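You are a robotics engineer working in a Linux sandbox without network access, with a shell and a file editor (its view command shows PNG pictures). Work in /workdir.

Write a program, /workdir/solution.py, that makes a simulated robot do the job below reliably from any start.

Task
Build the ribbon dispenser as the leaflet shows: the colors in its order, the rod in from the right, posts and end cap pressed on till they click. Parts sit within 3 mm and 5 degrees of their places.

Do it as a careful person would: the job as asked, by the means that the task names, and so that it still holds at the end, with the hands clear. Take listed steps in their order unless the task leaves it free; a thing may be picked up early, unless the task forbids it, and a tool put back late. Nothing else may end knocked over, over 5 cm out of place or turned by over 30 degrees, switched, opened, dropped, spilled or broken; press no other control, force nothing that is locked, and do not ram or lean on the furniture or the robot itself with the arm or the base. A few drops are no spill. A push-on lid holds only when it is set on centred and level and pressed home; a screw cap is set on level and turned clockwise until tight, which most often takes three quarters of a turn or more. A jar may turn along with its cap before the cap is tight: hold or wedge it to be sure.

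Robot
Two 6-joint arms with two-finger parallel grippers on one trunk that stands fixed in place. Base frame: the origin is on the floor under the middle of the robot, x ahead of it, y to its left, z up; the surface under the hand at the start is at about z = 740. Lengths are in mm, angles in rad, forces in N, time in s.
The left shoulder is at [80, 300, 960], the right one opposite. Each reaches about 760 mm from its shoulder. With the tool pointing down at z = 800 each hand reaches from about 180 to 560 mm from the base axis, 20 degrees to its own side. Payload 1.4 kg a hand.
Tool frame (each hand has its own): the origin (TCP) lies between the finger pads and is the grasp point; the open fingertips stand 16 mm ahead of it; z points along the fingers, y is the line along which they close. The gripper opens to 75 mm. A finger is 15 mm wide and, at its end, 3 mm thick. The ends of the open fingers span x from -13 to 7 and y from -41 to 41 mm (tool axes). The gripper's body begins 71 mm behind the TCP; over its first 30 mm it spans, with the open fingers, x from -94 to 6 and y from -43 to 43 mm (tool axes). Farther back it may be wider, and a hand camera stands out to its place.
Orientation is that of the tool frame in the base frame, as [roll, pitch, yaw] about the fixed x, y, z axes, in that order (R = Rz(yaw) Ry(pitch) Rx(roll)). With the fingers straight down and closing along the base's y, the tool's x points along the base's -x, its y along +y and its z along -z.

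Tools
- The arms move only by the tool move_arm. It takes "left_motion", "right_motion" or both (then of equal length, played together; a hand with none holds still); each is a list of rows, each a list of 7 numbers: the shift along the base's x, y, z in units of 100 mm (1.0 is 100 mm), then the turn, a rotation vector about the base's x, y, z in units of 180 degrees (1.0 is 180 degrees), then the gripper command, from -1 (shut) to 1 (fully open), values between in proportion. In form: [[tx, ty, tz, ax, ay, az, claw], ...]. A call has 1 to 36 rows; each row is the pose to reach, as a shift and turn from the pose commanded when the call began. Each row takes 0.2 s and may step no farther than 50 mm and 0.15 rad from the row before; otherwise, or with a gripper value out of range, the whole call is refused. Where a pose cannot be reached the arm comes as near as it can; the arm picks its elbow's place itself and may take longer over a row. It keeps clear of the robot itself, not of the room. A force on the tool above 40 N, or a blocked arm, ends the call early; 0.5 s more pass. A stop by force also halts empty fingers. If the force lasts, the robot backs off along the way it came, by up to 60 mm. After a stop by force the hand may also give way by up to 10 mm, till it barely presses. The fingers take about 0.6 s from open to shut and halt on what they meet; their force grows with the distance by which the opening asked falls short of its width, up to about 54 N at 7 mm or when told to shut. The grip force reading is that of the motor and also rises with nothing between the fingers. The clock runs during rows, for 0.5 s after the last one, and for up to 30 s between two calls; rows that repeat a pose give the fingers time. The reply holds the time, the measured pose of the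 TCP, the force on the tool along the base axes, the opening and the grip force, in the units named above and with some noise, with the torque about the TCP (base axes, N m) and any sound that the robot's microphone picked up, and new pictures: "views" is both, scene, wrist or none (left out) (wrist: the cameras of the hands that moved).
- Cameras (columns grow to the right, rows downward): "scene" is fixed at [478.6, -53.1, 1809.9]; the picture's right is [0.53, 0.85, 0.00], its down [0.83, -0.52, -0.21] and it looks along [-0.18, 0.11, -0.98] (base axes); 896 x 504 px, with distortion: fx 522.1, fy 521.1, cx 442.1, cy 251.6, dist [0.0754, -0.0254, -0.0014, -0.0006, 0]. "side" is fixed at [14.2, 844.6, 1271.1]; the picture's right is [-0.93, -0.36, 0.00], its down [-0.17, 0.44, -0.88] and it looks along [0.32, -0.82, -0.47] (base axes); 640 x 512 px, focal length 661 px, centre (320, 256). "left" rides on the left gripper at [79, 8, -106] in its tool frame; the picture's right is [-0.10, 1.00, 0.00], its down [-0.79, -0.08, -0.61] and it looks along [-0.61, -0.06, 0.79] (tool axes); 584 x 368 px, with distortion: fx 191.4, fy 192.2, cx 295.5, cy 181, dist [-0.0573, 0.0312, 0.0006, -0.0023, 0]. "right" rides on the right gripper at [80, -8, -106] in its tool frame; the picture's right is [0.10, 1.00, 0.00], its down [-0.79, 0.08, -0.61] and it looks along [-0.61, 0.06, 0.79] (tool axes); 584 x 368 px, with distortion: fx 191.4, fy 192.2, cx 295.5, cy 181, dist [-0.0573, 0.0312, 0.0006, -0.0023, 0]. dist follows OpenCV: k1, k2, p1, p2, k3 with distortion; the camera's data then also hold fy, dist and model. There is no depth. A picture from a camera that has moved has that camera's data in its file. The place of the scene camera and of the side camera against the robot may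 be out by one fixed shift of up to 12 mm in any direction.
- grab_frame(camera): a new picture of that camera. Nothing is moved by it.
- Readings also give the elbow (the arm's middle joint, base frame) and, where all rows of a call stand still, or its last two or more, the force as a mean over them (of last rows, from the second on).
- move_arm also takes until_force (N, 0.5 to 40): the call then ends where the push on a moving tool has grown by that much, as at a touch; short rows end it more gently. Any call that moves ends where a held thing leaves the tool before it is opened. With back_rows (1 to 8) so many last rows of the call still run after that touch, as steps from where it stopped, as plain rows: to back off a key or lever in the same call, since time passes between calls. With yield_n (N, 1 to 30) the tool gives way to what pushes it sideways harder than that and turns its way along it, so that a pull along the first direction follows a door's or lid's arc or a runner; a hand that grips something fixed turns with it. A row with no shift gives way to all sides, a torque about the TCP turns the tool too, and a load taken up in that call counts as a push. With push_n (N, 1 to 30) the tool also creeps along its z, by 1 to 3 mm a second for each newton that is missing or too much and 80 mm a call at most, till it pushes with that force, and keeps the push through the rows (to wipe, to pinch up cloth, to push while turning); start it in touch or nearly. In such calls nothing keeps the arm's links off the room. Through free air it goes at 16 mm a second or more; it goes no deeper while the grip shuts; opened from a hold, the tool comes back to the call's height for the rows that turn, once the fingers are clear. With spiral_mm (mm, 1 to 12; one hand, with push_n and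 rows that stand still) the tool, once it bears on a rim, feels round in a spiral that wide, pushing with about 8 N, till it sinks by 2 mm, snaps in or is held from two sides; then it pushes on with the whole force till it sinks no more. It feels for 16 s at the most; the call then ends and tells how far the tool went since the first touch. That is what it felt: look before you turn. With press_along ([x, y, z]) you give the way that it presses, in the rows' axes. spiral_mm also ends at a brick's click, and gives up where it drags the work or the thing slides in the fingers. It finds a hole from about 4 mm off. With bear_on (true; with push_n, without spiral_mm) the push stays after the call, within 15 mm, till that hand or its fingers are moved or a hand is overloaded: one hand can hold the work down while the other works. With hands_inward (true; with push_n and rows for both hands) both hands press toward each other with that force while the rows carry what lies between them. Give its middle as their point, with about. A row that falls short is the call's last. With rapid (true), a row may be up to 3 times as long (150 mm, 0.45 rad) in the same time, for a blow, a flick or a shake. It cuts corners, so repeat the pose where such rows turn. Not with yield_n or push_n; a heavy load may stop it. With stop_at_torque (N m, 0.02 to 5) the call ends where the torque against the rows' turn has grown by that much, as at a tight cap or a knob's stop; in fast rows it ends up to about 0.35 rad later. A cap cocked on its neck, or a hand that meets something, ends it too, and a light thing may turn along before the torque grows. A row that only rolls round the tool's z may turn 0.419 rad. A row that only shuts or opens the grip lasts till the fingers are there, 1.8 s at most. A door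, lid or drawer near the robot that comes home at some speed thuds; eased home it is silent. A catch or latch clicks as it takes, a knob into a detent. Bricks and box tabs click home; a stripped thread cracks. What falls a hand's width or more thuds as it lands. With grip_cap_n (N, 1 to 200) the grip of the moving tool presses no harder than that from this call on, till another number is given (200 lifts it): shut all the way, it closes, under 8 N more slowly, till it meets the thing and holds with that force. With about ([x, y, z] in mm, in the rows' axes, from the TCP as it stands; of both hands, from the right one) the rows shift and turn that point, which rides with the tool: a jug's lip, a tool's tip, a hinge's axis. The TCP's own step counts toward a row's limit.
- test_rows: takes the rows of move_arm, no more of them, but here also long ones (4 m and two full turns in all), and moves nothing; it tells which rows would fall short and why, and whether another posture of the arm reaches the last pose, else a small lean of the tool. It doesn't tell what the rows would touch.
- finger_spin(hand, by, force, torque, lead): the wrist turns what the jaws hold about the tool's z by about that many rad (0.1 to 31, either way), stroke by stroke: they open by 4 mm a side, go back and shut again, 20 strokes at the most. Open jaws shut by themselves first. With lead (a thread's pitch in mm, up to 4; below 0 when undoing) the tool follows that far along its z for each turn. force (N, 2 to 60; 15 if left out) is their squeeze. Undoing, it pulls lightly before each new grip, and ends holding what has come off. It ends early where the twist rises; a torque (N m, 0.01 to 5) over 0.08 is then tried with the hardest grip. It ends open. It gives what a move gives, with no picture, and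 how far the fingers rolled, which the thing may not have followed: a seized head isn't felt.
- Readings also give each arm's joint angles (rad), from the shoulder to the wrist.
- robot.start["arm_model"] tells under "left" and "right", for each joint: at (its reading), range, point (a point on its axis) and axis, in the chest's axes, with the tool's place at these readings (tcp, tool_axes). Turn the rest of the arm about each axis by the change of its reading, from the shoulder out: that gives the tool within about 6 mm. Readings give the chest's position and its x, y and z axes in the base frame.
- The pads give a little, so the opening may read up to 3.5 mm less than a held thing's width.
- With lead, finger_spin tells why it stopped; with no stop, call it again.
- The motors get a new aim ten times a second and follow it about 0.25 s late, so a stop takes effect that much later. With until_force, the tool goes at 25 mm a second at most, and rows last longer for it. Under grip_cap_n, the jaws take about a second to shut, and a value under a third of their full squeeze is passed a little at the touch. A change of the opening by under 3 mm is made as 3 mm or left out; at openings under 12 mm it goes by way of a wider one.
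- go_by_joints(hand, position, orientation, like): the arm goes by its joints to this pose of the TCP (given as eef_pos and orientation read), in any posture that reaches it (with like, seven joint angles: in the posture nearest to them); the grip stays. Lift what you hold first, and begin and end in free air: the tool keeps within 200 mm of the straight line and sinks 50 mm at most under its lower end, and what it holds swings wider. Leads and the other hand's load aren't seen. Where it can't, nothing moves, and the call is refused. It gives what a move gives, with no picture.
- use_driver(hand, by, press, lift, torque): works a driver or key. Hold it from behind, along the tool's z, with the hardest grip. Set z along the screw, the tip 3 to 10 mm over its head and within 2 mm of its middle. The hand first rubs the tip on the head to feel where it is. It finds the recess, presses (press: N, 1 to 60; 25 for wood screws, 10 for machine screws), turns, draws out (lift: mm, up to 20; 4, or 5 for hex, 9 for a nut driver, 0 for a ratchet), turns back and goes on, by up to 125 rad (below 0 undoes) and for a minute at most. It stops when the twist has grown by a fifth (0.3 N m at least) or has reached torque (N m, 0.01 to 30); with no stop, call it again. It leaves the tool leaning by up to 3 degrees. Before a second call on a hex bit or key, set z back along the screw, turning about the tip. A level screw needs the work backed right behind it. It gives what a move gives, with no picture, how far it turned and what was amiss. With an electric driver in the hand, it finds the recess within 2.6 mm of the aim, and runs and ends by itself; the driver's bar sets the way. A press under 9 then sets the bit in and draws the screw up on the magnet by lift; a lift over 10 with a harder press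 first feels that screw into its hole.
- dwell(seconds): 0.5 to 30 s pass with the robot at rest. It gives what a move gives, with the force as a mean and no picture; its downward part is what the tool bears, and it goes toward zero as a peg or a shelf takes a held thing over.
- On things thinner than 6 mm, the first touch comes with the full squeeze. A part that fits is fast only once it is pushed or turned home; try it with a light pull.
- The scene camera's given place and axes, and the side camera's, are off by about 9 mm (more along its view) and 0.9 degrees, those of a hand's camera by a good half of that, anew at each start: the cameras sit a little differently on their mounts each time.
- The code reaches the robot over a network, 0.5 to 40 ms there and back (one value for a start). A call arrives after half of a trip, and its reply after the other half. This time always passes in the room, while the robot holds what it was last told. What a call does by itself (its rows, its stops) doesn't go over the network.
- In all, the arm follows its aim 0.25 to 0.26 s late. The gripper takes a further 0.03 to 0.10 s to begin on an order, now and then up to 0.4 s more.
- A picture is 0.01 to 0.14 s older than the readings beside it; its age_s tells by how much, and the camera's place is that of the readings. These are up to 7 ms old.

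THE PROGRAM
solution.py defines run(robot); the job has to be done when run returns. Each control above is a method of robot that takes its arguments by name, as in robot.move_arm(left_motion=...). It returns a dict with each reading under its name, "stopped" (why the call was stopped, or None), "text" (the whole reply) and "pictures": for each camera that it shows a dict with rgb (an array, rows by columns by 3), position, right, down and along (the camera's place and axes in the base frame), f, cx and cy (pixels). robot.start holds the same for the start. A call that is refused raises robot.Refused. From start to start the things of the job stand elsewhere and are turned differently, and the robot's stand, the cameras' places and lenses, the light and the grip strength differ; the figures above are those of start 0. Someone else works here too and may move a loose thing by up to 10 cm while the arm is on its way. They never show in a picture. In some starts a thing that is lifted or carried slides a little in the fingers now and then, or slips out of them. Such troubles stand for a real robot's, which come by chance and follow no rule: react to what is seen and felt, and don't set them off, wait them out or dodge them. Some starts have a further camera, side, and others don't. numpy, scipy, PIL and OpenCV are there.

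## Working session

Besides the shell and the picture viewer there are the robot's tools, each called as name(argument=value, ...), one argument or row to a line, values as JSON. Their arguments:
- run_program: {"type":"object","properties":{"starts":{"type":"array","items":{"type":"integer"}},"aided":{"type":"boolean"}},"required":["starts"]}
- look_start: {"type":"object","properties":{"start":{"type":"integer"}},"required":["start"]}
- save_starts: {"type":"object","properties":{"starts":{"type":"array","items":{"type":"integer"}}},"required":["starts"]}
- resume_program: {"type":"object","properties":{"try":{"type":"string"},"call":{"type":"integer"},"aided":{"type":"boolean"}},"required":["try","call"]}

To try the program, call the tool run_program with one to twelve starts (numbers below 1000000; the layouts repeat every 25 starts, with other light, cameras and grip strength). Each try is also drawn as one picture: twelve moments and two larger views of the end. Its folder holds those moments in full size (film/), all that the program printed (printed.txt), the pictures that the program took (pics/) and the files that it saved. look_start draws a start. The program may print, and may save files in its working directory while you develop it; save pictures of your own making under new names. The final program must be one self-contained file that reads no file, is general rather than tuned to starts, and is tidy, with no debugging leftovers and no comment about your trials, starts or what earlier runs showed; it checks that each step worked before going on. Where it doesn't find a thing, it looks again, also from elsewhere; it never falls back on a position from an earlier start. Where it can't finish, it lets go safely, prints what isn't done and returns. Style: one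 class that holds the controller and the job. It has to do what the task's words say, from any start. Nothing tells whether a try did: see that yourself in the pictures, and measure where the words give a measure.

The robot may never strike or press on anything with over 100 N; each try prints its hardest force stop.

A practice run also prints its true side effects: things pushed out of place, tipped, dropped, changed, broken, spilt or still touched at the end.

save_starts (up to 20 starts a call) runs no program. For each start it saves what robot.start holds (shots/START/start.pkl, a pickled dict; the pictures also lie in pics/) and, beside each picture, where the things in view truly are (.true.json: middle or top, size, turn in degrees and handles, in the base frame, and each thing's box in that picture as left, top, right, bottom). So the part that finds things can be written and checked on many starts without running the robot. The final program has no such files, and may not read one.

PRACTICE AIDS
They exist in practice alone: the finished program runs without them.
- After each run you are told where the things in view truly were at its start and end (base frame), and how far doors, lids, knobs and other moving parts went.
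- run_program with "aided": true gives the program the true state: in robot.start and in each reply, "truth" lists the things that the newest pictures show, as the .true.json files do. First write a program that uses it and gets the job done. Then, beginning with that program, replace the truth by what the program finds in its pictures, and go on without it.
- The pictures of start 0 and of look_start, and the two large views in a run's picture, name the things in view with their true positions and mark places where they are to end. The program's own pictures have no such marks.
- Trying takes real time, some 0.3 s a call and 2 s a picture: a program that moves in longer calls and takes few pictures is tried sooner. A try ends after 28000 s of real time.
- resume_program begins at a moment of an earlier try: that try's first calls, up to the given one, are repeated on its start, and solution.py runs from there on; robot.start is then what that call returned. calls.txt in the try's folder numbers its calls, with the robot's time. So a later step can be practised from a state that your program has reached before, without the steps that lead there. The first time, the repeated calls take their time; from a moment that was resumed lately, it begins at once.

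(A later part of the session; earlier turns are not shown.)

```bash
cd /workdir && cat src/d_belief.py src/d_ground.py
```

```text
# ---------------------------------------------------------------- where things are

FEW_EDGES = 5


class Arm(Body):
    """A hand. Its frame follows from the motors' readings and the arm's faults, which the pictures tell.

    The faults: six joint offsets, six joint sags per N m, the mount's shift and turn, and a rest in the tool's axes.
    """

    USUAL = np.r_[np.array([0, 5, -1, 8, 0, 0, 0, 0.7, 0.4, 8.7, 15, 0]) / 1000, 0, 0, 0, 0, -0.0142, 0, np.zeros(6)]
    REST = sigma(0.42, 0.09)
    SPREAD = np.r_[np.array([6, 9, 9, 48, 22, 28, 0.01, 0.5, 0.8, 3, 3, 0.01]) / 1000, sigma(1.3, (0.15, 0.25, 0.03)), REST]
    BACKLASH = np.array([2.1, 0.3, 0.1, 0.5, 0.5, 0.6]) / 1000

    def __init__(self, name, side):
        super().__init__(name, palm_shape())
        self.side, self.shoulder = side, frame((60.0, 300.0 * side, 960.0))
        self.fingers = [Body("finger", finger_shape(s), parent=self) for s in (-1, 1)]
        self.camera = Body(name, parent=self)
        self.faults, self.slack = self.USUAL.copy(), np.zeros(6)
        self.q = joints(side, frame((430.0, 320.0 * side, 850.0), TOOL_DOWN))
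        middle, points, axes = chain(side, self.q)
        self.levers = np.cross(axes, middle[:3, 3] - points).T
        self.faults[12:15] = middle[:3, 3] - self.tool(self.q)[:3, 3]
        self.local = self.tool(self.q)
        self.width, self.opening, self.held, self.seat, self.views = 75.0, 75.0, None, None, 0
        self.command, self.heading, self.astray = self.q, np.zeros(6), False
        self.aim, self.load = self.q, np.zeros(6)
        self.droop, self.friction = np.zeros(6), np.array([3, 10, 5, 3, 4, 5]) / 1000

    def prior(self):
        """The faults' covariance: together they leave the TCP nearly right in the middle of the work space."""
        tie = np.eye(24)
        tie[12:15] -= (adjoint(frame(-self.place)) @ self.twists())[:3]
        tie[12:15, 12:15], tie[12:15, 18:] = np.eye(3), 0
        return tie @ np.diag(self.SPREAD ** 2) @ tie.T

    def bend(self, q):
        """By how much the joints truly differ from the readings q."""
        return self.faults[:6] + self.faults[6:12] * gravity_torques(self.side, q) - self.BACKLASH * self.slack

    def mount(self):
        return self.shoulder @ nudge(self.faults[12:18]) @ inv(self.shoulder)

    def shortfall(self, q):
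        """The readings make up for the joints' offsets by a shift that fades as the arm stretches. Gives what is lost of it."""
        shift, fold = -self.levers @ self.faults[:6], q[..., 2] - ELBOW_STRAIGHT
        swing, lean = q[..., 0], q[..., 1] + fold / 2
        outward = np.sin(lean) * (np.cos(swing) * shift[0] + np.sin(swing) * shift[1]) + np.cos(lean) * shift[2]
        return 1.25 * np.clip(1 - 22 * fold / (np.abs(outward) + 1e-6), 0, 1)[..., None] * shift

    def tool(self, q):
        return shifted(self.mount() @ chain(self.side, q + self.bend(q))[0] @ nudge(self.faults[18:]), -self.shortfall(q))

    def unsagged(self, frames, rounds):
        """The joint readings for one tool frame or an array of them, apart from the joints' sag."""
        frames, lost = inv(self.mount()) @ frames @ inv(nudge(self.faults[18:])), 0
        for _ in range(rounds):
            q = joints(self.side, shifted(frames, lost)) - self.faults[:6]
            lost = self.shortfall(q)
            if not lost.any():
                break
        return q

    def readings_for(self, M):
        """The joint readings at which the tool truly is at M, or as near to it as the limits allow."""
        q = self.unsagged(M, 7)
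        return np.clip(q + self.faults[:6] - self.bend(q), JOINT_LOW + (0, 0, 0.4, 0, 0, 0), JOINT_HIGH)

    def room(self, frames):
        """For an array of tool frames: the angle left to the nearest limit. Below 0 a frame is out of reach."""
        q = self.unsagged(frames, 3)
        return np.minimum(np.minimum(q - JOINT_LOW, JOINT_HIGH - q).min(-1), (q[..., 2] - ELBOW_STRAIGHT - 0.35) / 2)

    def twists(self):
        _, points, axes = chain(self.side, self.q + self.bend(self.q))
        turns = adjoint(self.mount()) @ np.vstack([np.cross(points, axes).T, axes.T])
        return np.hstack([turns, turns * gravity_torques(self.side, self.q), adjoint(self.shoulder), adjoint(self.local)])

    def correct(self, d):
        self.faults += d
        self.local = self.tool(self.q)

    def yielding(self, q, wrench):
        """By how much the command has to lead the joints q for the TCP to give a force (N) and a torque (N m)."""
        M, points, axes = chain(self.side, q)
        torques = np.cross(axes, M[:3, 3] - points) @ wrench[:3] / 1000 + axes @ wrench[3:]
        return torques * (1 / JOINT_STIFFNESS + self.faults[6:12])

    def balls(self, q):
        """The arm at readings q as balls: rows of x, y, z and radius."""
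        M, points, _ = chain(self.side, q)
        links = np.concatenate([np.linspace(a, b, 5) for a, b in zip(points[1:4], points[2:5])])
        return np.r_[np.c_[links, np.full(len(links), 48.0)], np.c_[apply(M, HAND_BALLS[:, :3]), HAND_BALLS[:, 3]]]

    def set_width(self, width):
        self.width = width
        for finger, s in zip(self.fingers, (-1, 1)):
            finger.local = frame((0, s * width / 2, 0))


class Belief:
    """An extended Kalman filter over the frames of bodies, fed by the edges that pictures show."""

    def __init__(self):
        self.cov, self.bodies = np.zeros((0, 0)), []
        self.random = np.random.default_rng(0)

    def add(self, body, cov):
        n = len(self.cov)
        body.state = slice(n, n + len(cov))
        self.cov = np.pad(self.cov, (0, len(cov)))
        self.cov[n:, n:] = cov
        self.bodies.append(body)

    def put(self, body, pose, parent=None):
        """Forget where the body was: it is now just at `pose`, and rides on `parent`."""
        if body.state is None:
            self.add(body, np.zeros((6, 6)))
        body.parent, body.local = parent, pose if parent is None else inv(parent.pose) @ pose
        self.cov[body.state], self.cov[:, body.state] = 0, 0

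    def loosen(self, body, spread):
        """Add to the doubt about a body's frame: six standard deviations, or a matrix whose columns are such motions."""
        spread = np.diag(spread) if spread.ndim == 1 else spread
        self.cov[body.state, body.state][-6:, -6:] += spread @ spread.T

    def copy(self):
        return self.cov.copy(), [(b, b.parent, b.local, b.faults.copy() if isinstance(b, Arm) else None) for b in self.bodies]

    def restore(self, copy):
        self.cov = copy[0].copy()
        for body, body.parent, body.local, faults in copy[1]:
            if faults is not None:
                body.faults = faults.copy()

    def moved(self, arm, q):
        """An arm has new readings; the part of its error that no fault explains is partly a new one."""
        keep = np.exp(-np.abs(q - arm.q).sum() / 0.6)
        rest = slice(arm.state.stop - 6, arm.state.stop)
        self.cov[rest] *= keep
        self.cov[:, rest] *= keep
        self.loosen(arm, arm.REST * np.sqrt(1 - keep ** 2) * (1 + np.linalg.norm(arm.shortfall(q)) / 3))
        arm.faults[18:] *= keep
        arm.slack = np.clip(arm.slack + (q - arm.q) / 0.003, -1, 1)
        arm.q = q
        arm.local = arm.tool(q)

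    def motion(self, body, against):
        """How the unknowns move a body against another, in the body's axes."""
        T = np.zeros((6, len(self.cov)))
        for sign, end in ((1, body), (-1, against)):
            for link in end.line():
                if link.state is not None:
                    T[:, link.state] += sign * link.twists()
        return adjoint(inv(body.pose)) @ T

    def doubt(self, body, against):
        H = self.motion(body, against)
        return np.sqrt(np.diag(H @ self.cov @ H.T))

    def see(self, picture, camera, bodies, scene, least=0.5, limit=30.0):
        """Fit bodies to a picture, within `limit` pixels. Gives the share of their edges that was found, and how many show.

        A fit with a share below `least` is taken back.
        """
        before, total = None, np.zeros(len(self.cov))
        for _ in range(5):
            edges = Edges(picture, camera.pose, bodies, scene)
            weight = edges.trust * np.minimum(edges.contrast / 4, 1)
            if weight.sum() < FEW_EDGES:
                share = 0.0
                break
            before = before or self.copy()
            J, H, noise = self.linearise(edges, camera, bodies)
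            S, mean = H @ self.cov @ H.T + noise, -H @ total
            reach = min(2 + 2.5 * np.sqrt(np.percentile(np.sum(J @ S * J, 1), 80)), limit)
            edges.search(reach)
            z, info, pull, share = self.best_fit(edges, J, weight, S, mean, reach)
            gain = self.cov @ H.T @ np.linalg.inv(np.eye(len(S)) + info @ S)
            step = gain @ (pull - info @ mean) - total
            total += step
            for body in self.bodies:
                body.correct(step[body.state])
            shift = np.sqrt(np.mean((J @ z) ** 2))
            if shift < 0.7 and reach < 8:
                break
            limit = min(3 + shift / 3, 7.0, limit)
        if share >= least:
            self.cov -= gain @ info @ (H @ self.cov)
            self.cov = (self.cov + self.cov.T) / 2
        elif before:
            self.restore(before)
        return share, weight.sum()

    def confirm(self, picture, camera, part, scene, slack):
        """As `see`, for a part that may have shifted by `slack` since it was last seen."""
        before = self.copy()
        near = self.see(picture, camera, [part], scene)
        if near[0] > 0.8 or near[1] < FEW_EDGES:
            return near
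        after = self.copy()
        self.restore(before)
        self.loosen(part, slack)
        far = self.see(picture, camera, [part], scene)
        if far[0] > max(0.4 + 0.6 * near[0], 0.5):
            return far
        self.restore(after)
        return near

    def linearise(self, edges, camera, bodies):
        """Per body seven numbers: its motion against the camera, and how much fatter than its shape it looks.

        J takes them to the edge points' moves, H takes the unknowns to them, and `noise` is what this view adds.
        """
        J, H, noise = np.zeros((len(edges.point), 7 * len(bodies))), [], []
        for k, body in enumerate(bodies):
            own, M = edges.body == k, inv(camera.pose) @ body.pose
            point, normal = edges.point[own], edges.normal[own]
            seen = apply(M, point)
            slope = np.stack([np.sum((edges.picture.pixels(seen + 0.01 * M[:3, i]) - edges.pixel[own]) * normal, 1) / 0.01
                              for i in range(3)], 1)
            J[own, 7 * k:7 * k + 7] = np.c_[slope, np.cross(point, slope), edges.outward[own]]
            H += [self.motion(body, camera), np.zeros((1, len(self.cov)))]
            blur = 0.08 + 0.15 * np.linalg.norm(M[:3, 3]) / edges.picture.focal[0] + body.glare
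            noise += [blur] * 3 + [blur / max(s.radius for s in body.solids)] * 3 + [0.25 + body.glare]
        return J, np.vstack(H), np.diag(noise) ** 2

    def best_fit(self, edges, J, weight, S, mean, reach):
        """The likeliest motion z of the bodies, with the information that the edges give and the share of them found."""
        firm = np.linalg.inv(S)
        begins, first = [np.zeros(len(S))], reach / 2
        if reach > 7:
            first = max(reach / 5, 1.5)
            draws = self.random.standard_normal((400, len(S))) @ np.linalg.cholesky(S).T
            few = self.random.permutation(len(J))[:120]
            miss = (edges.offset[few] - (draws @ J[few].T)[..., None]) / first
            merit = (edges.worth[few] * np.exp(-0.5 * miss ** 2)).max(2) @ weight[few]
            begins += list(draws[np.argsort(-merit)[:8]])
        fits = []
        for z in begins:
            for width in np.geomspace(first, 0.8, 7):
                offset, suit = edges.match(J @ z, width)
                firmness = weight * suit / (0.75 * width) ** 2
                info, pull = J.T @ (J * firmness[:, None]), J.T @ (firmness * offset)
                z = np.linalg.solve(info + firm, pull + firm @ mean)
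            found = edges.match(J @ z, 1.0)[1] @ weight
            fits.append((found - 0.25 * (z - mean) @ firm @ (z - mean), z, info, pull, found / weight.sum()))
        return max(fits, key=lambda fit: fit[0])[1:]


# ---------------------------------------------------------------- room for the hands

TIGHT, FAIR, WIDE = 0, 1, 2


@functools.cache
def hand_points(width, opening):
    """Points on all that a hand sweeps as it closes from `opening` to `width`, and which of them are fingertip."""
    profile, points = np.array(FINGER[::-1]), []
    for z in (15.5, 12, 8, 4, 0, -5, -11, -18, -25, -32, -39, -45, -56, -70):
        x0, x1, inner, outer = (np.interp(z, profile[:, 0], column) for column in profile.T[1:])
        pitch = 5 if z > -12 else 12
        points += [grid(spaced(x0, x1, pitch), side * spaced(width / 2 + inner, opening / 2 + outer, pitch + 2), [z]) for side in (-1, 1)]
    points += [grid(spaced(-94, 6, 14), spaced(-48, 48, 14), [-62]), grid((-94, 6), spaced(-48, 48, 14), (-80, -100)),
               grid((-76, -44, -12), (-32, 0, 32), (-130, -160, -190)), grid((77, 97), (-18, 0, 18), (-127, -107)),
               grid(spaced(0, 70, 12), (-8, 8), [-112])]
    points = np.concatenate(points)
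    return points, points[:, 2] > -12


class Ground:
    """The height of everything as seen from above, on a grid of 1 mm, widened by several margins and, last, narrowed."""

    CORNER, SIZE, WIDENED = np.array([-100, -850]), (1150, 1700), (0, 2, 6, 14)
    # Per kind of margin, for the rest of a hand and for its fingertips: the map to use and the height to keep above it.
    MAP = np.array([(2, 1), (3, 2), (3, 3)])
    ABOVE = np.array([(4.0, 1.0), (10.0, 2.0), (16.0, 16.0)])

    def __init__(self, bodies):
        height = np.full(self.SIZE, TABLE, np.float32)
        for P in sorted((apply(body.pose, solid.points) for body in bodies for solid in body.solids), key=lambda P: P[:, 2].max()):
            hull = cv2.convexHull(np.round(8 * (P[:, :2] - self.CORNER)[:, ::-1]).astype(np.int32))
            cv2.fillConvexPoly(height, hull, float(P[:, 2].max()), shift=3)
        self.maps = np.stack([cv2.dilate(height, np.ones((2 * r + 1,) * 2)) for r in self.WIDENED] + [cv2.erode(height, np.ones((5, 5)))])

    def under(self, frames, points, maps):
        """For points that ride on each of some frames: their heights, and the ground's."""
        P = frames[:, :3, :3] @ points.T + frames[:, :3, 3:]
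        i, j = (np.clip(P[:, k] - self.CORNER[k] + 0.5, 0, self.SIZE[k] - 1).astype(np.int32) for k in (0, 1))
        return P[:, 2], self.maps[maps, i, j]

    def clearance(self, frames, points, tips, margin):
        """How far each frame could sink with that margin kept."""
        own, ground = self.under(frames, points, self.MAP[margin, tips.astype(int)])
        return (own - ground - self.ABOVE[margin, tips.astype(int)]).min(1)

    def costs(self, arm, frames, width, opening, push=None, steep=1.5):
        """How awkward it is to come down to each of the tool frames, and to push that way; infinite where it cannot be done."""
        cost = np.full(len(frames), np.inf)
        which = np.flatnonzero((frames[:, 2, 2] < -0.45) & (np.abs(frames[:, 2, 1]) < 0.55))
        room = np.minimum(arm.room(frames[which]), arm.room(shifted(frames[which], 45 * EZ)) + 0.03)
        which, room = which[room > 0.05], room[room > 0.05]
        if len(which):
            M, hand = frames[which], hand_points(width, opening)
            strain = steep * (np.arccos(np.minimum(-M[:, 2, 2], 1)) / (45 * DEG)) ** 2
            if push is not None:
                strain = (np.linalg.norm(np.cross(M[:, :3, :3] @ TOOL_FROM_WRIST, push), axis=1) / (45 if push[2] else 90)) ** 2
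            tight = self.clearance(M, *hand, TIGHT)
            squeeze = np.clip(-self.clearance(M, *hand, FAIR) / 4, 0, 1) + np.clip(1 - tight / 1.5, 0, 1)
            cost[which] = np.where(tight > 0, 0.12 / room + strain + 5 * M[:, 2, 1] ** 2 + squeeze, np.inf)
        return cost

    def holds(self, arm, part, poses, spare, push=None):
        """Per grip: the least cost of holding a part at all of the poses with `spare` mm of opening, and the turn that gives it."""
        cost = np.zeros((len(part.turns), len(part.grips)))
        for width in np.unique(part.widths):
            group = part.widths == width
            tools = (part.turns[:, None] @ part.grips[group]).reshape(-1, 4, 4)
            for pose in poses:
                cost[:, group] += self.costs(arm, pose @ tools, width, min(width + spare, 75), push).reshape(len(part.turns), -1) / len(poses)
        return cost.min(0), cost.argmin(0)

    def landing(self, part, way):
        """The frame in which a part, about as it is, first touches the ground as it comes along a direction."""
        M = part.pose
        for stance in part.stances:
            up = M[:3, :3].T @ EZ
            ups = part.turns[:, :3, :3] @ stance[2, :3]
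            if part.axis is not None:
                ups = np.array([(u @ part.axis) * part.axis + np.linalg.norm(np.cross(u, part.axis)) * unit(up - (up @ part.axis) * part.axis)
                                for u in ups])
            if np.max(ups @ up) > np.cos(9 * DEG):
                M = frame(M[:3, 3], turn_onto(M[:3, :3] @ ups[np.argmax(ups @ up)], EZ) @ M[:3, :3])
        frames = np.array([shifted(M, t * way) for t in np.arange(-25, 40, 0.25)])
        own, ground = self.under(frames, part.points, -1)
        return frames[np.argmax((own - ground).min(1) < 0.2)]

    def rests(self, part, spots):
        """The frames in which a part can be left at the spots, on level ground and clear of other things."""
        frames = np.array([flat((x, y, 0), yaw) @ stance for x, y in spots for stance in part.stances for yaw in part.bearings(stance)])
        low, high = (self.under(frames, part.points, k)[1] for k in (0, 3))
        level = (high.max(1) - low.min(1) < 1) & (low.min(1) < TABLE + BASE_TOP + 2)
        return shifted(frames[level], low[level].max(1)[:, None] * EZ)

    def space(self, spots):
        """How far the spots are from anything that stands on the table."""
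        distance = cv2.distanceTransform((self.maps[0] < TABLE + 2).astype(np.uint8), cv2.DIST_L2, 5)
        return distance[tuple((spots - self.CORNER).astype(int).T)]
```

```bash
cd /workdir && sed -n 1,330p src/e_control.py
```

```text
# ---------------------------------------------------------------- the controller and the job

class Halt(Exception):
    """Something did not go as planned."""


class Builder:
    """Moves the arms, keeps track of the parts and builds the dispenser."""

    PICK_SPARE, FREE_SPARE = 16, 9

    def __init__(self, robot):
        self.robot, self.belief, self.random = robot, Belief(), np.random.default_rng(0)
        self.left, self.right = self.arms = Arm("left", 1), Arm("right", -1)
        for arm in self.arms:
            self.belief.add(arm, arm.prior())
        self.read(robot.start)
        self.cameras = {name: Body(name) for name in ("scene", "side") if name in robot.start["pictures"]}
        for name, camera in self.cameras.items():
            self.belief.put(camera, Picture(robot.start["pictures"][name]).pose)
            self.belief.loosen(camera, sigma((9, 9, 13), 0.7))
        for arm in self.arms:
            mount = inv(chain(arm.side, arm.q)[0]) @ Picture(robot.start["pictures"][arm.name]).pose
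            self.belief.put(arm.camera, arm.pose @ mount, arm)
            self.belief.loosen(arm.camera, sigma((4.5, 4.5, 8), 0.4))
        self.trunk, self.leaflet = Body("trunk", trunk_shape()), Body("leaflet", leaflet_shape())
        self.leaflet.lost, self.order, self.edge = True, None, None
        self.base = base()
        self.spool_board, self.rod_board = Part("spool board", spool_board_shape()), Part("rod board", rod_board_shape())
        self.dividers, self.spools = [divider() for _ in RACK_X], {colour: spool(colour) for colour in RIBBONS}
        self.rod, self.cap, self.bar, self.posts = rod(), cap(), bar(), [post(), post()]
        self.parts = [self.base, self.spool_board, self.rod_board, self.bar, self.rod, *self.dividers, *self.spools.values(),
                      self.cap, *self.posts]
        for part in self.parts:
            self.belief.put(part, flat((400, 0, TABLE), 0))
        self.seats = []

    # ------------------------------------------------------------ moving

    def other(self, arm):
        return self.left if arm is self.right else self.right

    def read(self, reply):
        self.reply = reply
        click = any(line.startswith("heard") and ("snap" in line or "click" in line) for line in reply.get("text", "").splitlines())
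        for arm in self.arms:
            turn = Rotation.from_euler("xyz", reply[arm.name + "_orientation"]).as_matrix()
            self.belief.moved(arm, joints(arm.side, frame(reply[arm.name + "_eef_pos"], turn)))
            arm.set_width(reply[arm.name + "_grip_width"])
            if click and arm.seat:
                arm.seat.clicked = True

    def play(self, aims, **options):
        """Command lists of joint angles, one list for each moving arm."""
        paths = {arm: [arm.command] + list(path) for arm, path in aims.items()}
        rows = {arm: [] for arm in aims}
        for k in range(len(next(iter(aims.values())))):
            moves = [gap(chain(arm.side, path[k])[0], chain(arm.side, path[k + 1])[0]) for arm, path in paths.items()]
            cuts = int(max(1, *(np.ceil(max(np.linalg.norm(d[:3]) / 42, np.linalg.norm(d[3:]) / 0.13)) for d in moves)))
            for arm, path in paths.items():
                rows[arm] += list(np.linspace(path[k], path[k + 1], cuts + 1)[1:])
        for first in range(0, len(rows[arm]), 36):
            motions = {}
            for arm in aims:
                begin, motion = chain(arm.side, arm.command)[0], []
                for arm.command in rows[arm][first:first + 36]:
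                    M = chain(arm.side, arm.command)[0]
                    turn = rotvec(M[:3, :3] @ begin[:3, :3].T)
                    motion.append(np.r_[(M - begin)[:3, 3] / 100, turn / np.pi, arm.opening / 37.5 - 1].tolist())
                motions[arm.name + "_motion"] = motion
            self.read(self.robot.move_arm(views="none", **motions, **options))
            if self.reply["stopped"] or "out of reach" in self.reply["text"]:
                for arm in aims:
                    arm.command, arm.astray = arm.q, True
                raise Halt(self.reply["stopped"] or "a pose was out of reach")

    def lead(self, arm, path):
        """Commands that take the readings along a path of joint angles, against the joints' friction and the arm's load."""
        last, aims = arm.q, []
        for arm.aim in path:
            arm.heading = np.clip(arm.heading + (arm.aim - last) / 0.002, -1, 1)
            aims.append(arm.aim + arm.droop + arm.friction * arm.heading + arm.yielding(arm.aim, arm.load))
            last = arm.aim
        return aims

    def follow(self, arm, path, free=True):
        """Go along a path of joint angles. In free air, learn from how far each joint rests behind its aim."""
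        self.play({arm: self.lead(arm, path + path[-1:])})
        if free:
            behind = np.clip(path[-1] - arm.q, -0.015, 0.015)
            arm.droop += 0.25 * behind
            arm.friction = np.clip(arm.friction + 0.1 * behind * arm.heading, 0.001, 0.02)

    def line(self, arm, M, pace, begin=None):
        """The joint angles along the tool's straight way to frame M, `pace` mm apart."""
        begin = arm.pose if begin is None else begin
        shift, turn = M[:3, 3] - begin[:3, 3], rotvec(M[:3, :3] @ begin[:3, :3].T)
        count = int(max(1, np.ceil(np.linalg.norm(shift) / pace), np.ceil(np.linalg.norm(turn) / 0.1)))
        return [arm.readings_for(frame(begin[:3, 3] + t * shift, rot(t * turn) @ begin[:3, :3])) for t in np.arange(1, count + 1) / count]

    def glide(self, arm, M, pace=12.0, free=True):
        self.follow(arm, self.line(arm, M, pace), free)

    def home_in(self, arm, M, within, lowest=-np.inf):
        """Correct a small miss of frame M until it is `within` bounds along the room's axes, and not lower than `lowest`."""
        for tries in range(4):
            miss = arm.place - M[:3, 3]
            if np.all(np.abs(miss) < within) and miss[2] > lowest:
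                return True
            if tries == 3 or np.linalg.norm(miss) > 5:
                return False
            self.glide(arm, shifted(M, -0.3 * tries * miss), 4, False)

    def relax(self, *arms):
        """Stop pressing on whatever the hands touch."""
        for arm in arms:
            arm.aim, arm.heading, arm.load = arm.q, np.zeros(6), np.zeros(6)
        self.play({arm: np.linspace(arm.command, arm.q + arm.droop, 4)[1:] for arm in arms})

    def push(self, forces):
        """Let hands, each where it was last sent, push with the given forces."""
        aims = {}
        for arm, force in forces.items():
            change = arm.yielding(arm.aim, np.r_[force, 0, 0, 0] - arm.load)
            arm.load, aims[arm] = np.r_[force, 0, 0, 0], [arm.command + t * change for t in (0.25, 0.5, 0.75, 1, 1)]
        self.play(aims)

    def jump(self, arm, q):
        """Go to joint angles by the robot's own way, after which the command is known exactly."""
        M = chain(arm.side, q)[0]
        turn = Rotation.from_matrix(M[:3, :3]).as_euler("xyz")
        self.read(self.robot.go_by_joints(hand=arm.name, position=M[:3, 3].tolist(), orientation=turn.tolist()))
        arm.command, arm.astray = q, False

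    def grip(self, arm, opening):
        arm.opening = float(np.clip(opening, 0, 75))
        self.play({arm: [arm.command] * 2})

    def ground(self, *without):
        return Ground([body for body in self.things() if body not in without and body.parent not in self.arms])

    def headroom(self, arm, frames, ground):
        """How far the hand and what it holds are above a safe height, at each of some tool frames."""
        points = hand_points(round(min(arm.width, arm.opening)), round(max(arm.width, arm.opening)))[0]
        if arm.held:
            points = np.r_[points, apply(arm.held.local, arm.held.points)]
        return ground.clearance(np.array(frames), points, np.zeros(len(points), bool), WIDE)

    def above(self, arm, M, ground):
        return shifted(M, EZ * max(0, -self.headroom(arm, [M], ground)[0]))

    def distance(self, arm, path, others=None):
        """The least distance between an arm along a path and the other arm, as it stands or along `others`."""
        other = self.other(arm)
        own = np.concatenate([arm.balls(q) for q in path])
        rest = np.concatenate([other.balls(q) for q in others or [other.q]])
        return np.min(np.linalg.norm(own[:, None, :3] - rest[:, :3], axis=2) - own[:, 3:] - rest[:, 3])

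    def route(self, arm, M, ground):
        """The joint angles on the way up, across and down to a safe height over frame M."""
        hover = self.above(arm, M, ground)
        ends = [self.above(arm, arm.pose, ground), hover]
        for _ in range(12):
            a, b = (arm.readings_for(end) for end in ends)
            lack = -self.headroom(arm, [arm.tool(q) for q in np.linspace(a, b, 2 + int(np.abs(b - a).max() / 0.06))], ground).min()
            if lack < 3:
                break
            level = min(end[2, 3] for end in ends) + lack
            ends = [shifted(end, EZ * max(0, level - end[2, 3])) for end in ends]
        steps = int(np.ceil(max(np.abs(b - a).max() / 0.12, np.abs(b - a)[:3].max() / 0.075)))
        return self.line(arm, ends[0], 25) + list(np.linspace(a, b, steps + 1)[1:]) + self.line(arm, hover, 20, ends[1])

    def travel(self, arm, M, opening=None):
        """Go to a safe height over frame M. The other arm makes way if it has to."""
        if opening is not None:
            self.rise(arm)
            arm.opening = float(min(opening, 75))
        path = self.route(arm, M, self.ground())
        if self.distance(arm, path + [arm.readings_for(M)]) < 30 and not self.other(arm).held:
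            self.park(self.other(arm))
        self.follow(arm, path)

    def rise(self, arm):
        M = self.above(arm, arm.pose, self.ground())
        if M[2, 3] > arm.place[2] + 5:
            self.glide(arm, M, 9, False)

    def parking(self, arm):
        swing = arm.side * 55 * DEG
        return frame((60 + 250 * np.cos(swing), 300 * arm.side + 250 * np.sin(swing), 960), hand_axes(swing))

    def park(self, arm):
        M = self.parking(arm)
        if np.linalg.norm(arm.place - M[:3, 3]) > 30:
            ground = self.ground()
            back = shifted(self.above(arm, arm.pose, ground), (0, 30 * arm.side, 40))
            path = self.line(arm, self.above(arm, arm.pose, ground), 25) + [arm.readings_for(back)]
            self.follow(arm, path + list(np.linspace(path[-1], arm.readings_for(M), 8)[1:]))

    # ------------------------------------------------------------ looking

    def things(self):
        return [body for body in [self.trunk, self.leaflet] + self.parts if not any(link.lost for link in body.line())]

    def scene(self, *also):
        """All that is known to be in the room; `also` counts as known, with what rides on it."""
        things = self.things()
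        things += [part for part in self.parts if part not in things and (part in also or part.parent in also and not part.lost)]
        return things + [body for arm in self.arms for body in [arm] + arm.fingers]

    def shoot(self, camera):
        picture = Picture(self.robot.grab_frame(camera=camera.name)["pictures"][camera.name])
        arm = camera.parent
        if arm and arm.views < 6 and not arm.held:
            arm.views += 1
            self.belief.see(picture, camera, arm.fingers, self.scene())
        return picture

    def merit(self, picture, camera, part, share, count):
        """How much of a picture speaks for a part where it is believed to be, given the share of its edges that was found."""
        gain = colour_gain(picture, camera.pose, part, [body for body in self.scene() if body is not part])
        return count * (2 * share - 1) + gain

    def suppose(self, picture, camera, part, M, ground):
        """Try a guess at a part's frame against a picture. Gives its merit."""
        scene = self.scene(part)
        group = [part] + [body for body in scene if body.parent is part]
        self.belief.put(part, M)
        self.belief.loosen(part, part.play((6, 6, 0.1), (0.03, 0.03, 4)) if part.level else part.play((4, 4, 2), (3, 3, 12)))
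        if self.belief.see(picture, camera, group, scene, limit=8.0 if part.level else 4.5)[0] < 0.5:
            return 0.0
        if part.level:
            self.belief.put(part, flat((*part.place[:2], TABLE), yaw_of(part.pose)))
            self.belief.loosen(part, part.play((40, 40, 0.1), (0.03, 0.03, 5)))
        else:
            self.belief.put(part, ground.landing(part, unit(part.place - camera.place)))
            self.belief.loosen(part, part.play((15, 15, 0.5), (1.5, 1.5, 8)))
        share, count = self.belief.see(picture, camera, group, scene, limit=4.5)
        return self.merit(picture, camera, part, share, count) if share >= 0.55 else 0.0

    def find(self, picture, camera, part, beat=4.0, within=np.inf):
        """Search a picture for a part, `within` so many mm of where it was, with more than a given merit. Gives whether it was found."""
        others = [body for body in self.scene() if part not in body.line()]
        twins = [body.place for body in others if body.name == part.name]
        was, ground, before, best = part.place, self.ground(part), self.belief.copy(), None
        for M in [M for M in guesses(picture, camera.pose, part, others) if np.linalg.norm((M[:3, 3] - was)[:2]) < within][:40]:
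            merit = self.suppose(picture, camera, part, M, ground)
            if merit > beat and all(np.linalg.norm(part.place - twin) > 12 for twin in twins):
                beat, best = merit, self.belief.copy()
            self.belief.restore(before)
        if best:
            self.belief.restore(best)
            part.lost, part.sure = False, camera.parent is not None and np.linalg.norm(part.place - camera.place) < 330
        return best is not None

    def check(self, picture, camera, part):
        """Whether a picture bears out where a part is. One that fails once is unsure, and lost if it fails again."""
        if part.parent in self.arms:
            if np.mean(picture.inside(picture.pixels(apply(inv(camera.pose) @ part.pose, part.points)))) > 0.8 or part is not self.rod:
                for size in (1, 3):
                    slack = part.play((4, 0.3 / size, 4), (0.5 / size, 8, 0.5 / size), part.parent.pose) * size
                    if self.belief.confirm(picture, camera, part, self.scene(), slack)[0] >= 0.5:
                        break
            return True
        share, count = self.belief.confirm(picture, camera, part, self.scene(), self.slack(part))
        if part.sure and (share >= 0.42 or count < 3 * FEW_EDGES):
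            return True
        if part.sure and not part.level:
            part.sure = False
            return False
        stay = 1.3 * max(self.merit(picture, camera, part, share, count), 0) + 4
        if self.find(picture, camera, part, stay, 30 if share >= 0.5 else np.inf):
            return True
        part.lost = share < 0.5 and count > 3 * FEW_EDGES and not part.sure
        part.sure = share >= 0.5
        return part.sure

    def study(self, picture, camera, focus=()):
        """Fit everything to a picture, and check the parts in `focus`. Gives those of them that fail."""
        missed = []
        for part in self.parts:
            if part in focus and not part.lost:
                missed += [] if self.check(picture, camera, part) else [part]
            elif part in self.things() and (part.sure or part.level) and not (part is self.rod and part.parent in self.arms):
                share, count = self.belief.see(picture, camera, [part], self.scene())
                if part.level and share < 0.3 and count > 60 and self.belief.confirm(picture, camera, part, self.scene(), self.slack(part))[0] < 0.5:
                    self.find(picture, camera, part, 20)
        return missed

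    def slack(self, part):
        return part.play((7, 7, 0.05), (0.01, 0.01, 3)) if part.level else part.play((5, 5, 2), (4, 4, 8))

    def look(self, arm, *focus):
        for part in self.study(self.shoot(arm.camera), arm.camera, focus):
            raise Halt(f"the {part.name} is not where it was")

    def vantage(self, arm, points, far, partner=None):
        """The best frame from which a hand's camera sees the points, and its cost.

        With `partner`, a path of the other arm, the hand keeps clear of that arm and looks from another side than it does.
        """
        target, frames, merit, other = np.mean(points, 0), [], [], self.other(arm)
        for yaw, lean, distance, slant in grid(range(-180, 180, 15), (0, 15, 30, 42), far, (12, 24) if partner else (22, 36)):
            R, sight = hand_axes(yaw * DEG, lean * DEG), rot(-EY * slant * DEG) @ EZ
            frames.append(frame(target - R @ (arm.camera.local[:3, 3] + distance * sight), R))
            merit.append(distance / 120 + (3 * (R @ sight @ unit(target - other.camera.place)) ** 2 if partner else 0))
        frames, ground = np.array(frames), self.ground()
        cost = ground.costs(arm, frames, 75, 75, steep=0.2) + merit + np.abs(joints(arm.side, frames) - arm.q).max(1) / 2
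        cost[ground.clearance(frames, *hand_points(75, 75), WIDE) < 0] = np.inf
        best, here = (np.inf, None), (arm.local, arm.width)
        for k in np.argsort(cost)[:300]:
            if cost[k] >= best[0]:
                break
            if partner and self.distance(arm, [arm.readings_for(frames[k])], partner) < 35:
                continue
            if other.held and self.distance(arm, self.route(arm, frames[k], ground)) < 35:
                continue
            arm.local = frames[k]
            arm.set_width(75)
            best = min(best, (cost[k] + 5 * self.hidden(arm.camera, points), frames[k]), key=lambda option: option[0])
            arm.local = here[0]
            arm.set_width(here[1])
        return best

    def hidden(self, camera, points, within=14):
        """The share of the points that something hides from a camera."""
        sight = points - camera.place
        return np.mean(cast(self.scene(), camera.place, unit(sight))[0] < np.linalg.norm(sight, axis=1) - within)
```

```bash
cd /workdir && sed -n 331,620p src/e_control.py
```

```text
    def view(self, point, arms=None, far=(170, 210, 260)):
        """Take the camera of a free hand to where it sees a point. Gives that hand, or None."""
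        options = [(*self.vantage(arm, point + grid((-8, 8), (-8, 8), [6]), far), arm) for arm in arms or self.arms if not arm.held]
        _, M, arm = min(options, key=lambda option: option[0], default=(0, None, None))
        if M is not None:
            self.travel(arm, M, 75)
            return arm

    def pictures(self, near=None):
        """Pictures with their cameras, from one place after another, for as long as something is being searched."""
        spots = [None] + [np.array([x, y, TABLE]) for x in (400, 580) for y in (0, 300, -300)] + [None]
        for spot in spots if near is None else [near] + spots:
            if spot is None:
                for arm in self.arms:
                    self.park(arm)
                for camera in self.cameras.values():
                    yield self.shoot(camera), camera
            elif arm := self.view(spot, far=(300, 350)):
                picture = self.shoot(arm.camera)
                self.study(picture, arm.camera)
                yield picture, arm.camera

    def locate(self, part):
        """Make sure of where a part is, searching for it if it is lost."""
        for _ in range(4):
            if part.lost and not any(self.find(*shot, part) for shot in self.pictures(np.r_[part.place[:2], TABLE + 10])):
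                break
            if not part.sure and (arm := self.view(part.place)):
                self.study(self.shoot(arm.camera), arm.camera, [part])
            if part.sure:
                return
        raise Halt(f"the {part.name} is nowhere to be seen")

    def stock(self, board, parts, places):
        """Expect parts at their places on a board."""
        for part, place in zip(parts, places):
            self.belief.put(part, board.pose @ frame(place), board)
            self.belief.loosen(part, part.play(0.5, 0.4))
            part.lost, part.sure = False, True

    def survey(self):
        """Find the boards, the base and the leaflet, read the colours, and let each hand's camera see the base."""
        self.stock(self.spool_board, self.dividers, [(x, RACK_Y, BOARD_TOP + DIVIDER_HALF[2]) for x in RACK_X])
        self.stock(self.rod_board, (self.rod, self.bar, self.cap), (ROD_REST, BAR_REST, CAP_REST))
        drawn = np.array([[on_sheet(u + du, v + dv) for u, v in bay for du, dv in grid((-3, 0, 3), (-5, 0, 5))] for bay in SHEET_SPOOLS])
        nested = np.array([grid((x - 6, x, x + 6), (NEST_Y - 8, NEST_Y, NEST_Y + 8), [NEST_Z + 20]) for x in NEST_X])
        nests = None
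        for picture, camera in self.pictures():
            if not self.order:
                M, match = find_leaflet(picture, camera.pose)
                if match > 0.55:
                    self.belief.put(self.leaflet, M, None if camera.parent else camera)
                    self.leaflet.lost = False
                    self.order = ribbon_order(picture, camera.pose, self.scene(), apply(M, drawn))
            for part in self.parts[2::-1]:
                if part.lost:
                    self.find(picture, camera, part)
            if not self.spool_board.lost and not nests:
                nests = ribbon_order(picture, camera.pose, self.scene(), apply(self.spool_board.pose, nested))
                self.stock(self.spool_board, [self.spools[colour] for colour in nests or ()], [(x, NEST_Y, NEST_Z) for x in NEST_X])
            if self.order and not any(part.lost for part in self.parts[:3]):
                break
        else:
            raise Halt("the leaflet, the base and the two boards were not all found")
        for part in self.parts:
            if part.lost:
                self.find(picture, camera, part)
        for arm, part in ((self.right, self.rod_board), (self.right, self.base), (self.left, self.spool_board), (self.left, self.base)):
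            if self.view(part.place + 20 * EZ, [arm], (260, 300)):
                self.study(self.shoot(arm.camera), arm.camera, [part])
        self.edge = min(apply(board.pose, board.points)[:, 0].min() for board in self.parts[1:3])

    # ------------------------------------------------------------ handling

    def take(self, arm, part, hold, width, spare=PICK_SPARE):
        """Close a hand on a part; `hold` is the tool's frame in the part's."""
        planned = part.pose
        self.travel(arm, planned @ hold, width + spare)
        for _ in range(3):
            expected = inv(arm.pose) @ part.pose
            self.look(arm, part)
            moved = gap(planned, part.nearest(part.pose, planned))
            if np.linalg.norm(moved[:3]) > 15 or np.linalg.norm(moved[3:]) > 0.2:
                raise Halt(f"the {part.name} lies otherwise than was thought")
            M = part.nearest(part.pose, planned) @ hold
            hover = shifted(M, EZ * (arm.place[2] - M[2, 3]))
            if np.linalg.norm(gap(expected, inv(arm.pose) @ part.pose)[:3]) < 5:
                break
            self.glide(arm, hover)
        lowest = min(self.ground(part).clearance(M[None], *hand_points(width, min(width + spare, 75)), TIGHT)[0] + 0.3, 2)
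        for _ in range(3):
            near = shifted(M, 8 * EZ)
            self.follow(arm, self.line(arm, hover, 12) + self.line(arm, near, 12, hover) + self.line(arm, M, 4, near), False)
            if self.home_in(arm, M, (2.5, 2.5, 1.6), -max(lowest, 0.3)):
                break
            hover = shifted(M, 14 * EZ)
        else:
            self.rise(arm)
            part.sure = False
            raise Halt(f"the hand does not get to the {part.name}")
        self.grip(arm, 0)
        if not width - 4.5 < arm.width < width + 2.5:
            self.let_go(arm, width + spare - arm.width)
            part.sure = False
            raise Halt(f"the fingers did not close on the {part.name}")
        off = gap(arm.pose, M) * (1, 0, 1, 0, 1, 0)
        self.belief.put(part, arm.pose @ nudge(off) @ inv(hold), arm)
        self.belief.loosen(part, part.play((1, 0.3, 1), (0.5, 1.5, 0.5), arm.pose))
        arm.held = part

    def let_go(self, arm, spare, pose=None, seat=None):
        """Open the fingers by `spare` and rise from the part, which is left at about `pose`, or in a seat."""
        part, opening, arm.held, arm.seat = arm.held, arm.width + spare, None, None
        if seat and seat.drop:
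            self.grip(arm, arm.width + 3.5)
        if seat:
            self.belief.put(part, part.nearest(self.base.pose @ seat.local, part.pose), self.base)
            self.belief.loosen(part, part.play(*seat.rattle, self.base.pose @ seat.local))
        elif part:
            self.belief.put(part, part.pose if pose is None else pose)
            self.belief.loosen(part, part.play((3, 3, 0.05), (0.01, 0.01, 2)) if part is self.base else part.play((3, 3, 0.3), (1, 1, 5)))
        self.grip(arm, opening)
        self.rise(arm)

    def carry(self, arm, planned, goal):
        """The tool's frame that puts the held part at `goal`, as near to the frame `planned` as the part's symmetry allows."""
        part = arm.held
        return part.nearest(goal, planned @ part.local) @ inv(part.local)

    def set_down(self, arm, M, rest):
        """Leave the held part in the frame `rest`, with the tool at about M."""
        part = arm.held
        self.travel(arm, M)
        self.look(arm, part)
        floor = apply(rest, part.points)[:, 2].min()
        M = shifted(M, EZ * (floor - apply(M @ part.local, part.points)[:, 2].min()))
        near = shifted(M, 4 * EZ)
        self.follow(arm, self.line(arm, near, 10) + self.line(arm, shifted(M, -1.5 * EZ), 2, near), False)
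        lying = part.nearest(rest, part.pose)
        self.let_go(arm, self.PICK_SPARE, frame(np.r_[part.place[:2], lying[2, 3]], lying[:3, :3]))
        part.sure = False
        self.look(arm, part)

    def spots(self):
        """Places between the arms where parts can be left, off the line of the rod."""
        x, y = self.random.uniform(0, 35, 2)
        spots = grid(np.arange(self.edge + 20 + x, max(self.edge + 200, 520), 35), np.arange(y - 230, 230, 35))
        return spots[np.abs((spots - self.base.place[:2]) @ self.base.pose[:2, 1] - SLOT_Y) > 55]

    def course(self, seat):
        """The frames that a part passes with the hand on it, from before its first gate to where it is let go."""
        return [self.base.pose @ seat.before(left) for left in ([seat.drop] if seat.way[2] else np.linspace(seat.gates[0] + 25, 0, 3))]

    def thrust(self, seat):
        """The direction in which a part is pressed into its seat, if it is."""
        return self.base.pose[:3, :3] @ seat.way if seat.clicks else None

    def plan(self, part, seat):
        """The next move that brings a part to its seat, by as few and as easy regrips as can be.

        Gives the hand, its frame in the part's, the width held, the tool's frame at the end, and where the part rests then, if it does.
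        """
        ground, course = self.ground(part), self.course(seat)

        def table(poses, spare, push=None):
            return (np.array(column) for column in zip(*(ground.holds(arm, part, poses, spare, push) for arm in self.arms)))

        engaged = self.engaged(part, seat)
        take, take_turn = table([part.pose], self.FREE_SPARE if engaged else self.PICK_SPARE)
        take += part.demerits + self.random.uniform(0, 0.1, take.shape)
        fit, fit_turn = table(course[-1:] if engaged else course, self.FREE_SPARE, self.thrust(seat))
        fit[[arm.name not in seat.arms for arm in self.arms]] = np.inf
        a, j = np.unravel_index(np.argmin(take + fit), take.shape)
        best, end, rest = (take + fit)[a, j], course[-1] @ part.turns[fit_turn[a, j]] @ part.grips[j], None
        rests = ground.rests(part, self.spots()) if best > 6.5 and not engaged else ()
        if len(rests):
            cost, turn = (np.array(column) for column in zip(*(table([pose], self.PICK_SPARE) for pose in rests)))
            askew = cost[:, :, None] + part.askew
            leave, again = askew.min(3) + np.where(np.abs(rests[:, 2, 2:3, None]) > 0.9, 3, 4.5), cost + part.demerits
            onward = (again + fit).min((1, 2))
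            hops = np.array([(row + leave).min((1, 2)) for row in again])
            for _ in range(2):
                onward = np.minimum(onward, (hops + onward).min(1))
            total = take + leave + onward[:, None, None]
            if total.min() < best:
                k, a, j = np.unravel_index(total.argmin(), total.shape)
                i = askew[k, a, j].argmin()
                best, end, rest = total.min(), rests[k] @ part.turns[turn[k, a, i]] @ part.grips[i], rests[k]
        if np.isinf(best):
            raise Halt(f"no hand can bring the {part.name} to its place")
        return self.arms[a], part.turns[take_turn[a, j]] @ part.grips[j], part.widths[j], end, rest

    def prepare(self, part, seat):
        """Put a part where a hand can take it in a grip that suits its seat. Gives the plan for that last move."""
        for _ in range(5):
            self.locate(part)
            arm, hold, width, end, rest = self.plan(part, seat)
            if rest is None:
                return arm, hold, width, end
            self.take(arm, part, hold, width)
            self.rise(arm)
            self.set_down(arm, end, rest)
        raise Halt(f"the {part.name} would not lie as it was put down")

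    def watch(self, arm, seat, path):
        """Post the other hand where its camera sees the held part at the mouth of a seat while `arm` goes along a path.

        Gives that hand, or None.
        """
        other, part = self.other(arm), arm.held
        if other.held:
            return None
        ahead = part.points @ seat.way
        points = apply(self.base.pose @ seat.before(seat.gates[0] + 4), part.points[ahead > max(ahead.max() - 60, 0.6 * ahead.max())])
        points = points[np.argsort(np.linalg.norm(points - other.shoulder[:3, 3], axis=1))[:len(points) // 2 + 1]]
        M = self.vantage(other, points, (150, 190, 230, 270), path)[1]
        if M is not None:
            self.travel(other, M, 75)
            return other

    def offset(self, part, seat):
        """How far a part's leading end is from home along the seat's way, and how far off that line (base axes)."""
        home = self.base.pose @ seat.before(0)
        tip = seat.way * np.max(part.points @ seat.way)
        off = apply(inv(home), apply(part.pose @ inv(part.nearest(home, part.pose)) @ home, tip)) - tip
        return -off @ seat.way, off - seat.way * (off @ seat.way)

    def engaged(self, part, seat):
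        """Whether a part is on its way into a seat, past the first gate."""
        left, aside = self.offset(part, seat)
        return -5 < left < seat.gates[0] - 3 and np.linalg.norm(aside) < 6 and self.misfit(part, seat)[1] < 12

    def misfit(self, part, seat):
        """How far a part is from a seat, in mm and degrees."""
        off = gap(part.nearest(self.base.pose @ seat.local, part.pose), part.pose)
        return np.linalg.norm(off[:3]), np.linalg.norm(off[3:]) / DEG

    def insert(self, arm, seat, planned):
        """Lead the held part through the gates of its seat, trying again a little to the side wherever it bears on a rim."""
        part, arm.seat, watcher = arm.held, seat, None

        def aim(left, aside=0):
            return self.carry(arm, planned, self.base.pose @ seat.before(left, aside))

        def look():
            self.belief.loosen(self.base, self.base.play((0.5, 0.5, 0), (0, 0, 0.2)))
            self.belief.loosen(part, part.play((1, 0.1, 1), (0.3, 1, 0.3), arm.pose))
            for eye in filter(None, (watcher, arm)):
                self.look(eye, self.base, part)

        for gate in [gate for gate in seat.gates if gate < self.offset(part, seat)[0] + 3]:
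            first, drift = gate == seat.gates[0], np.zeros(3)
            for attempt in range(14):
                aside = rot(seat.way * attempt * 2.4) @ np.roll(seat.way, 1) * seat.search * np.sqrt(max(attempt - 2, 0))
                if first and attempt == (0 if part is self.rod else 3):
                    self.glide(arm, aim(gate + 15), 8)
                    watcher = self.watch(arm, seat, [arm.readings_for(aim(gate + left)) for left in (25, -10)])
                    look()
                if attempt or first:
                    self.glide(arm, aim(gate + seat.halt, aside), 5, not attempt)
                    if first and attempt in (0, 1, 3, 8):
                        look()
                    for _ in range(2):
                        if np.linalg.norm(self.offset(part, seat)[1] - aside) > 1.2:
                            self.glide(arm, aim(gate + seat.halt - 1, aside), 4, first)
                before, past = aim(gate + seat.halt - 2, aside - drift), aim(max(gate - 7 - attempt, seat.drop), aside - drift)
                self.follow(arm, self.line(arm, before, 8) + self.line(arm, past, 2.5, before), False)
                left, off = self.offset(part, seat)
                if left < gate - 2.5:
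                    break
                if left > gate + 10:
                    raise Halt(f"the {part.name} is caught on its way in")
                drift = np.clip(drift + 0.5 * (off - aside), -3, 3)
            else:
                raise Halt(f"the {part.name} does not find its way in")
            if first and watcher:
                self.park(watcher)
        self.glide(arm, aim(seat.drop or -1.5), 5, False)
        if seat.drop:
            self.home_in(arm, aim(seat.drop), (1.5, 0.8, 3))
```

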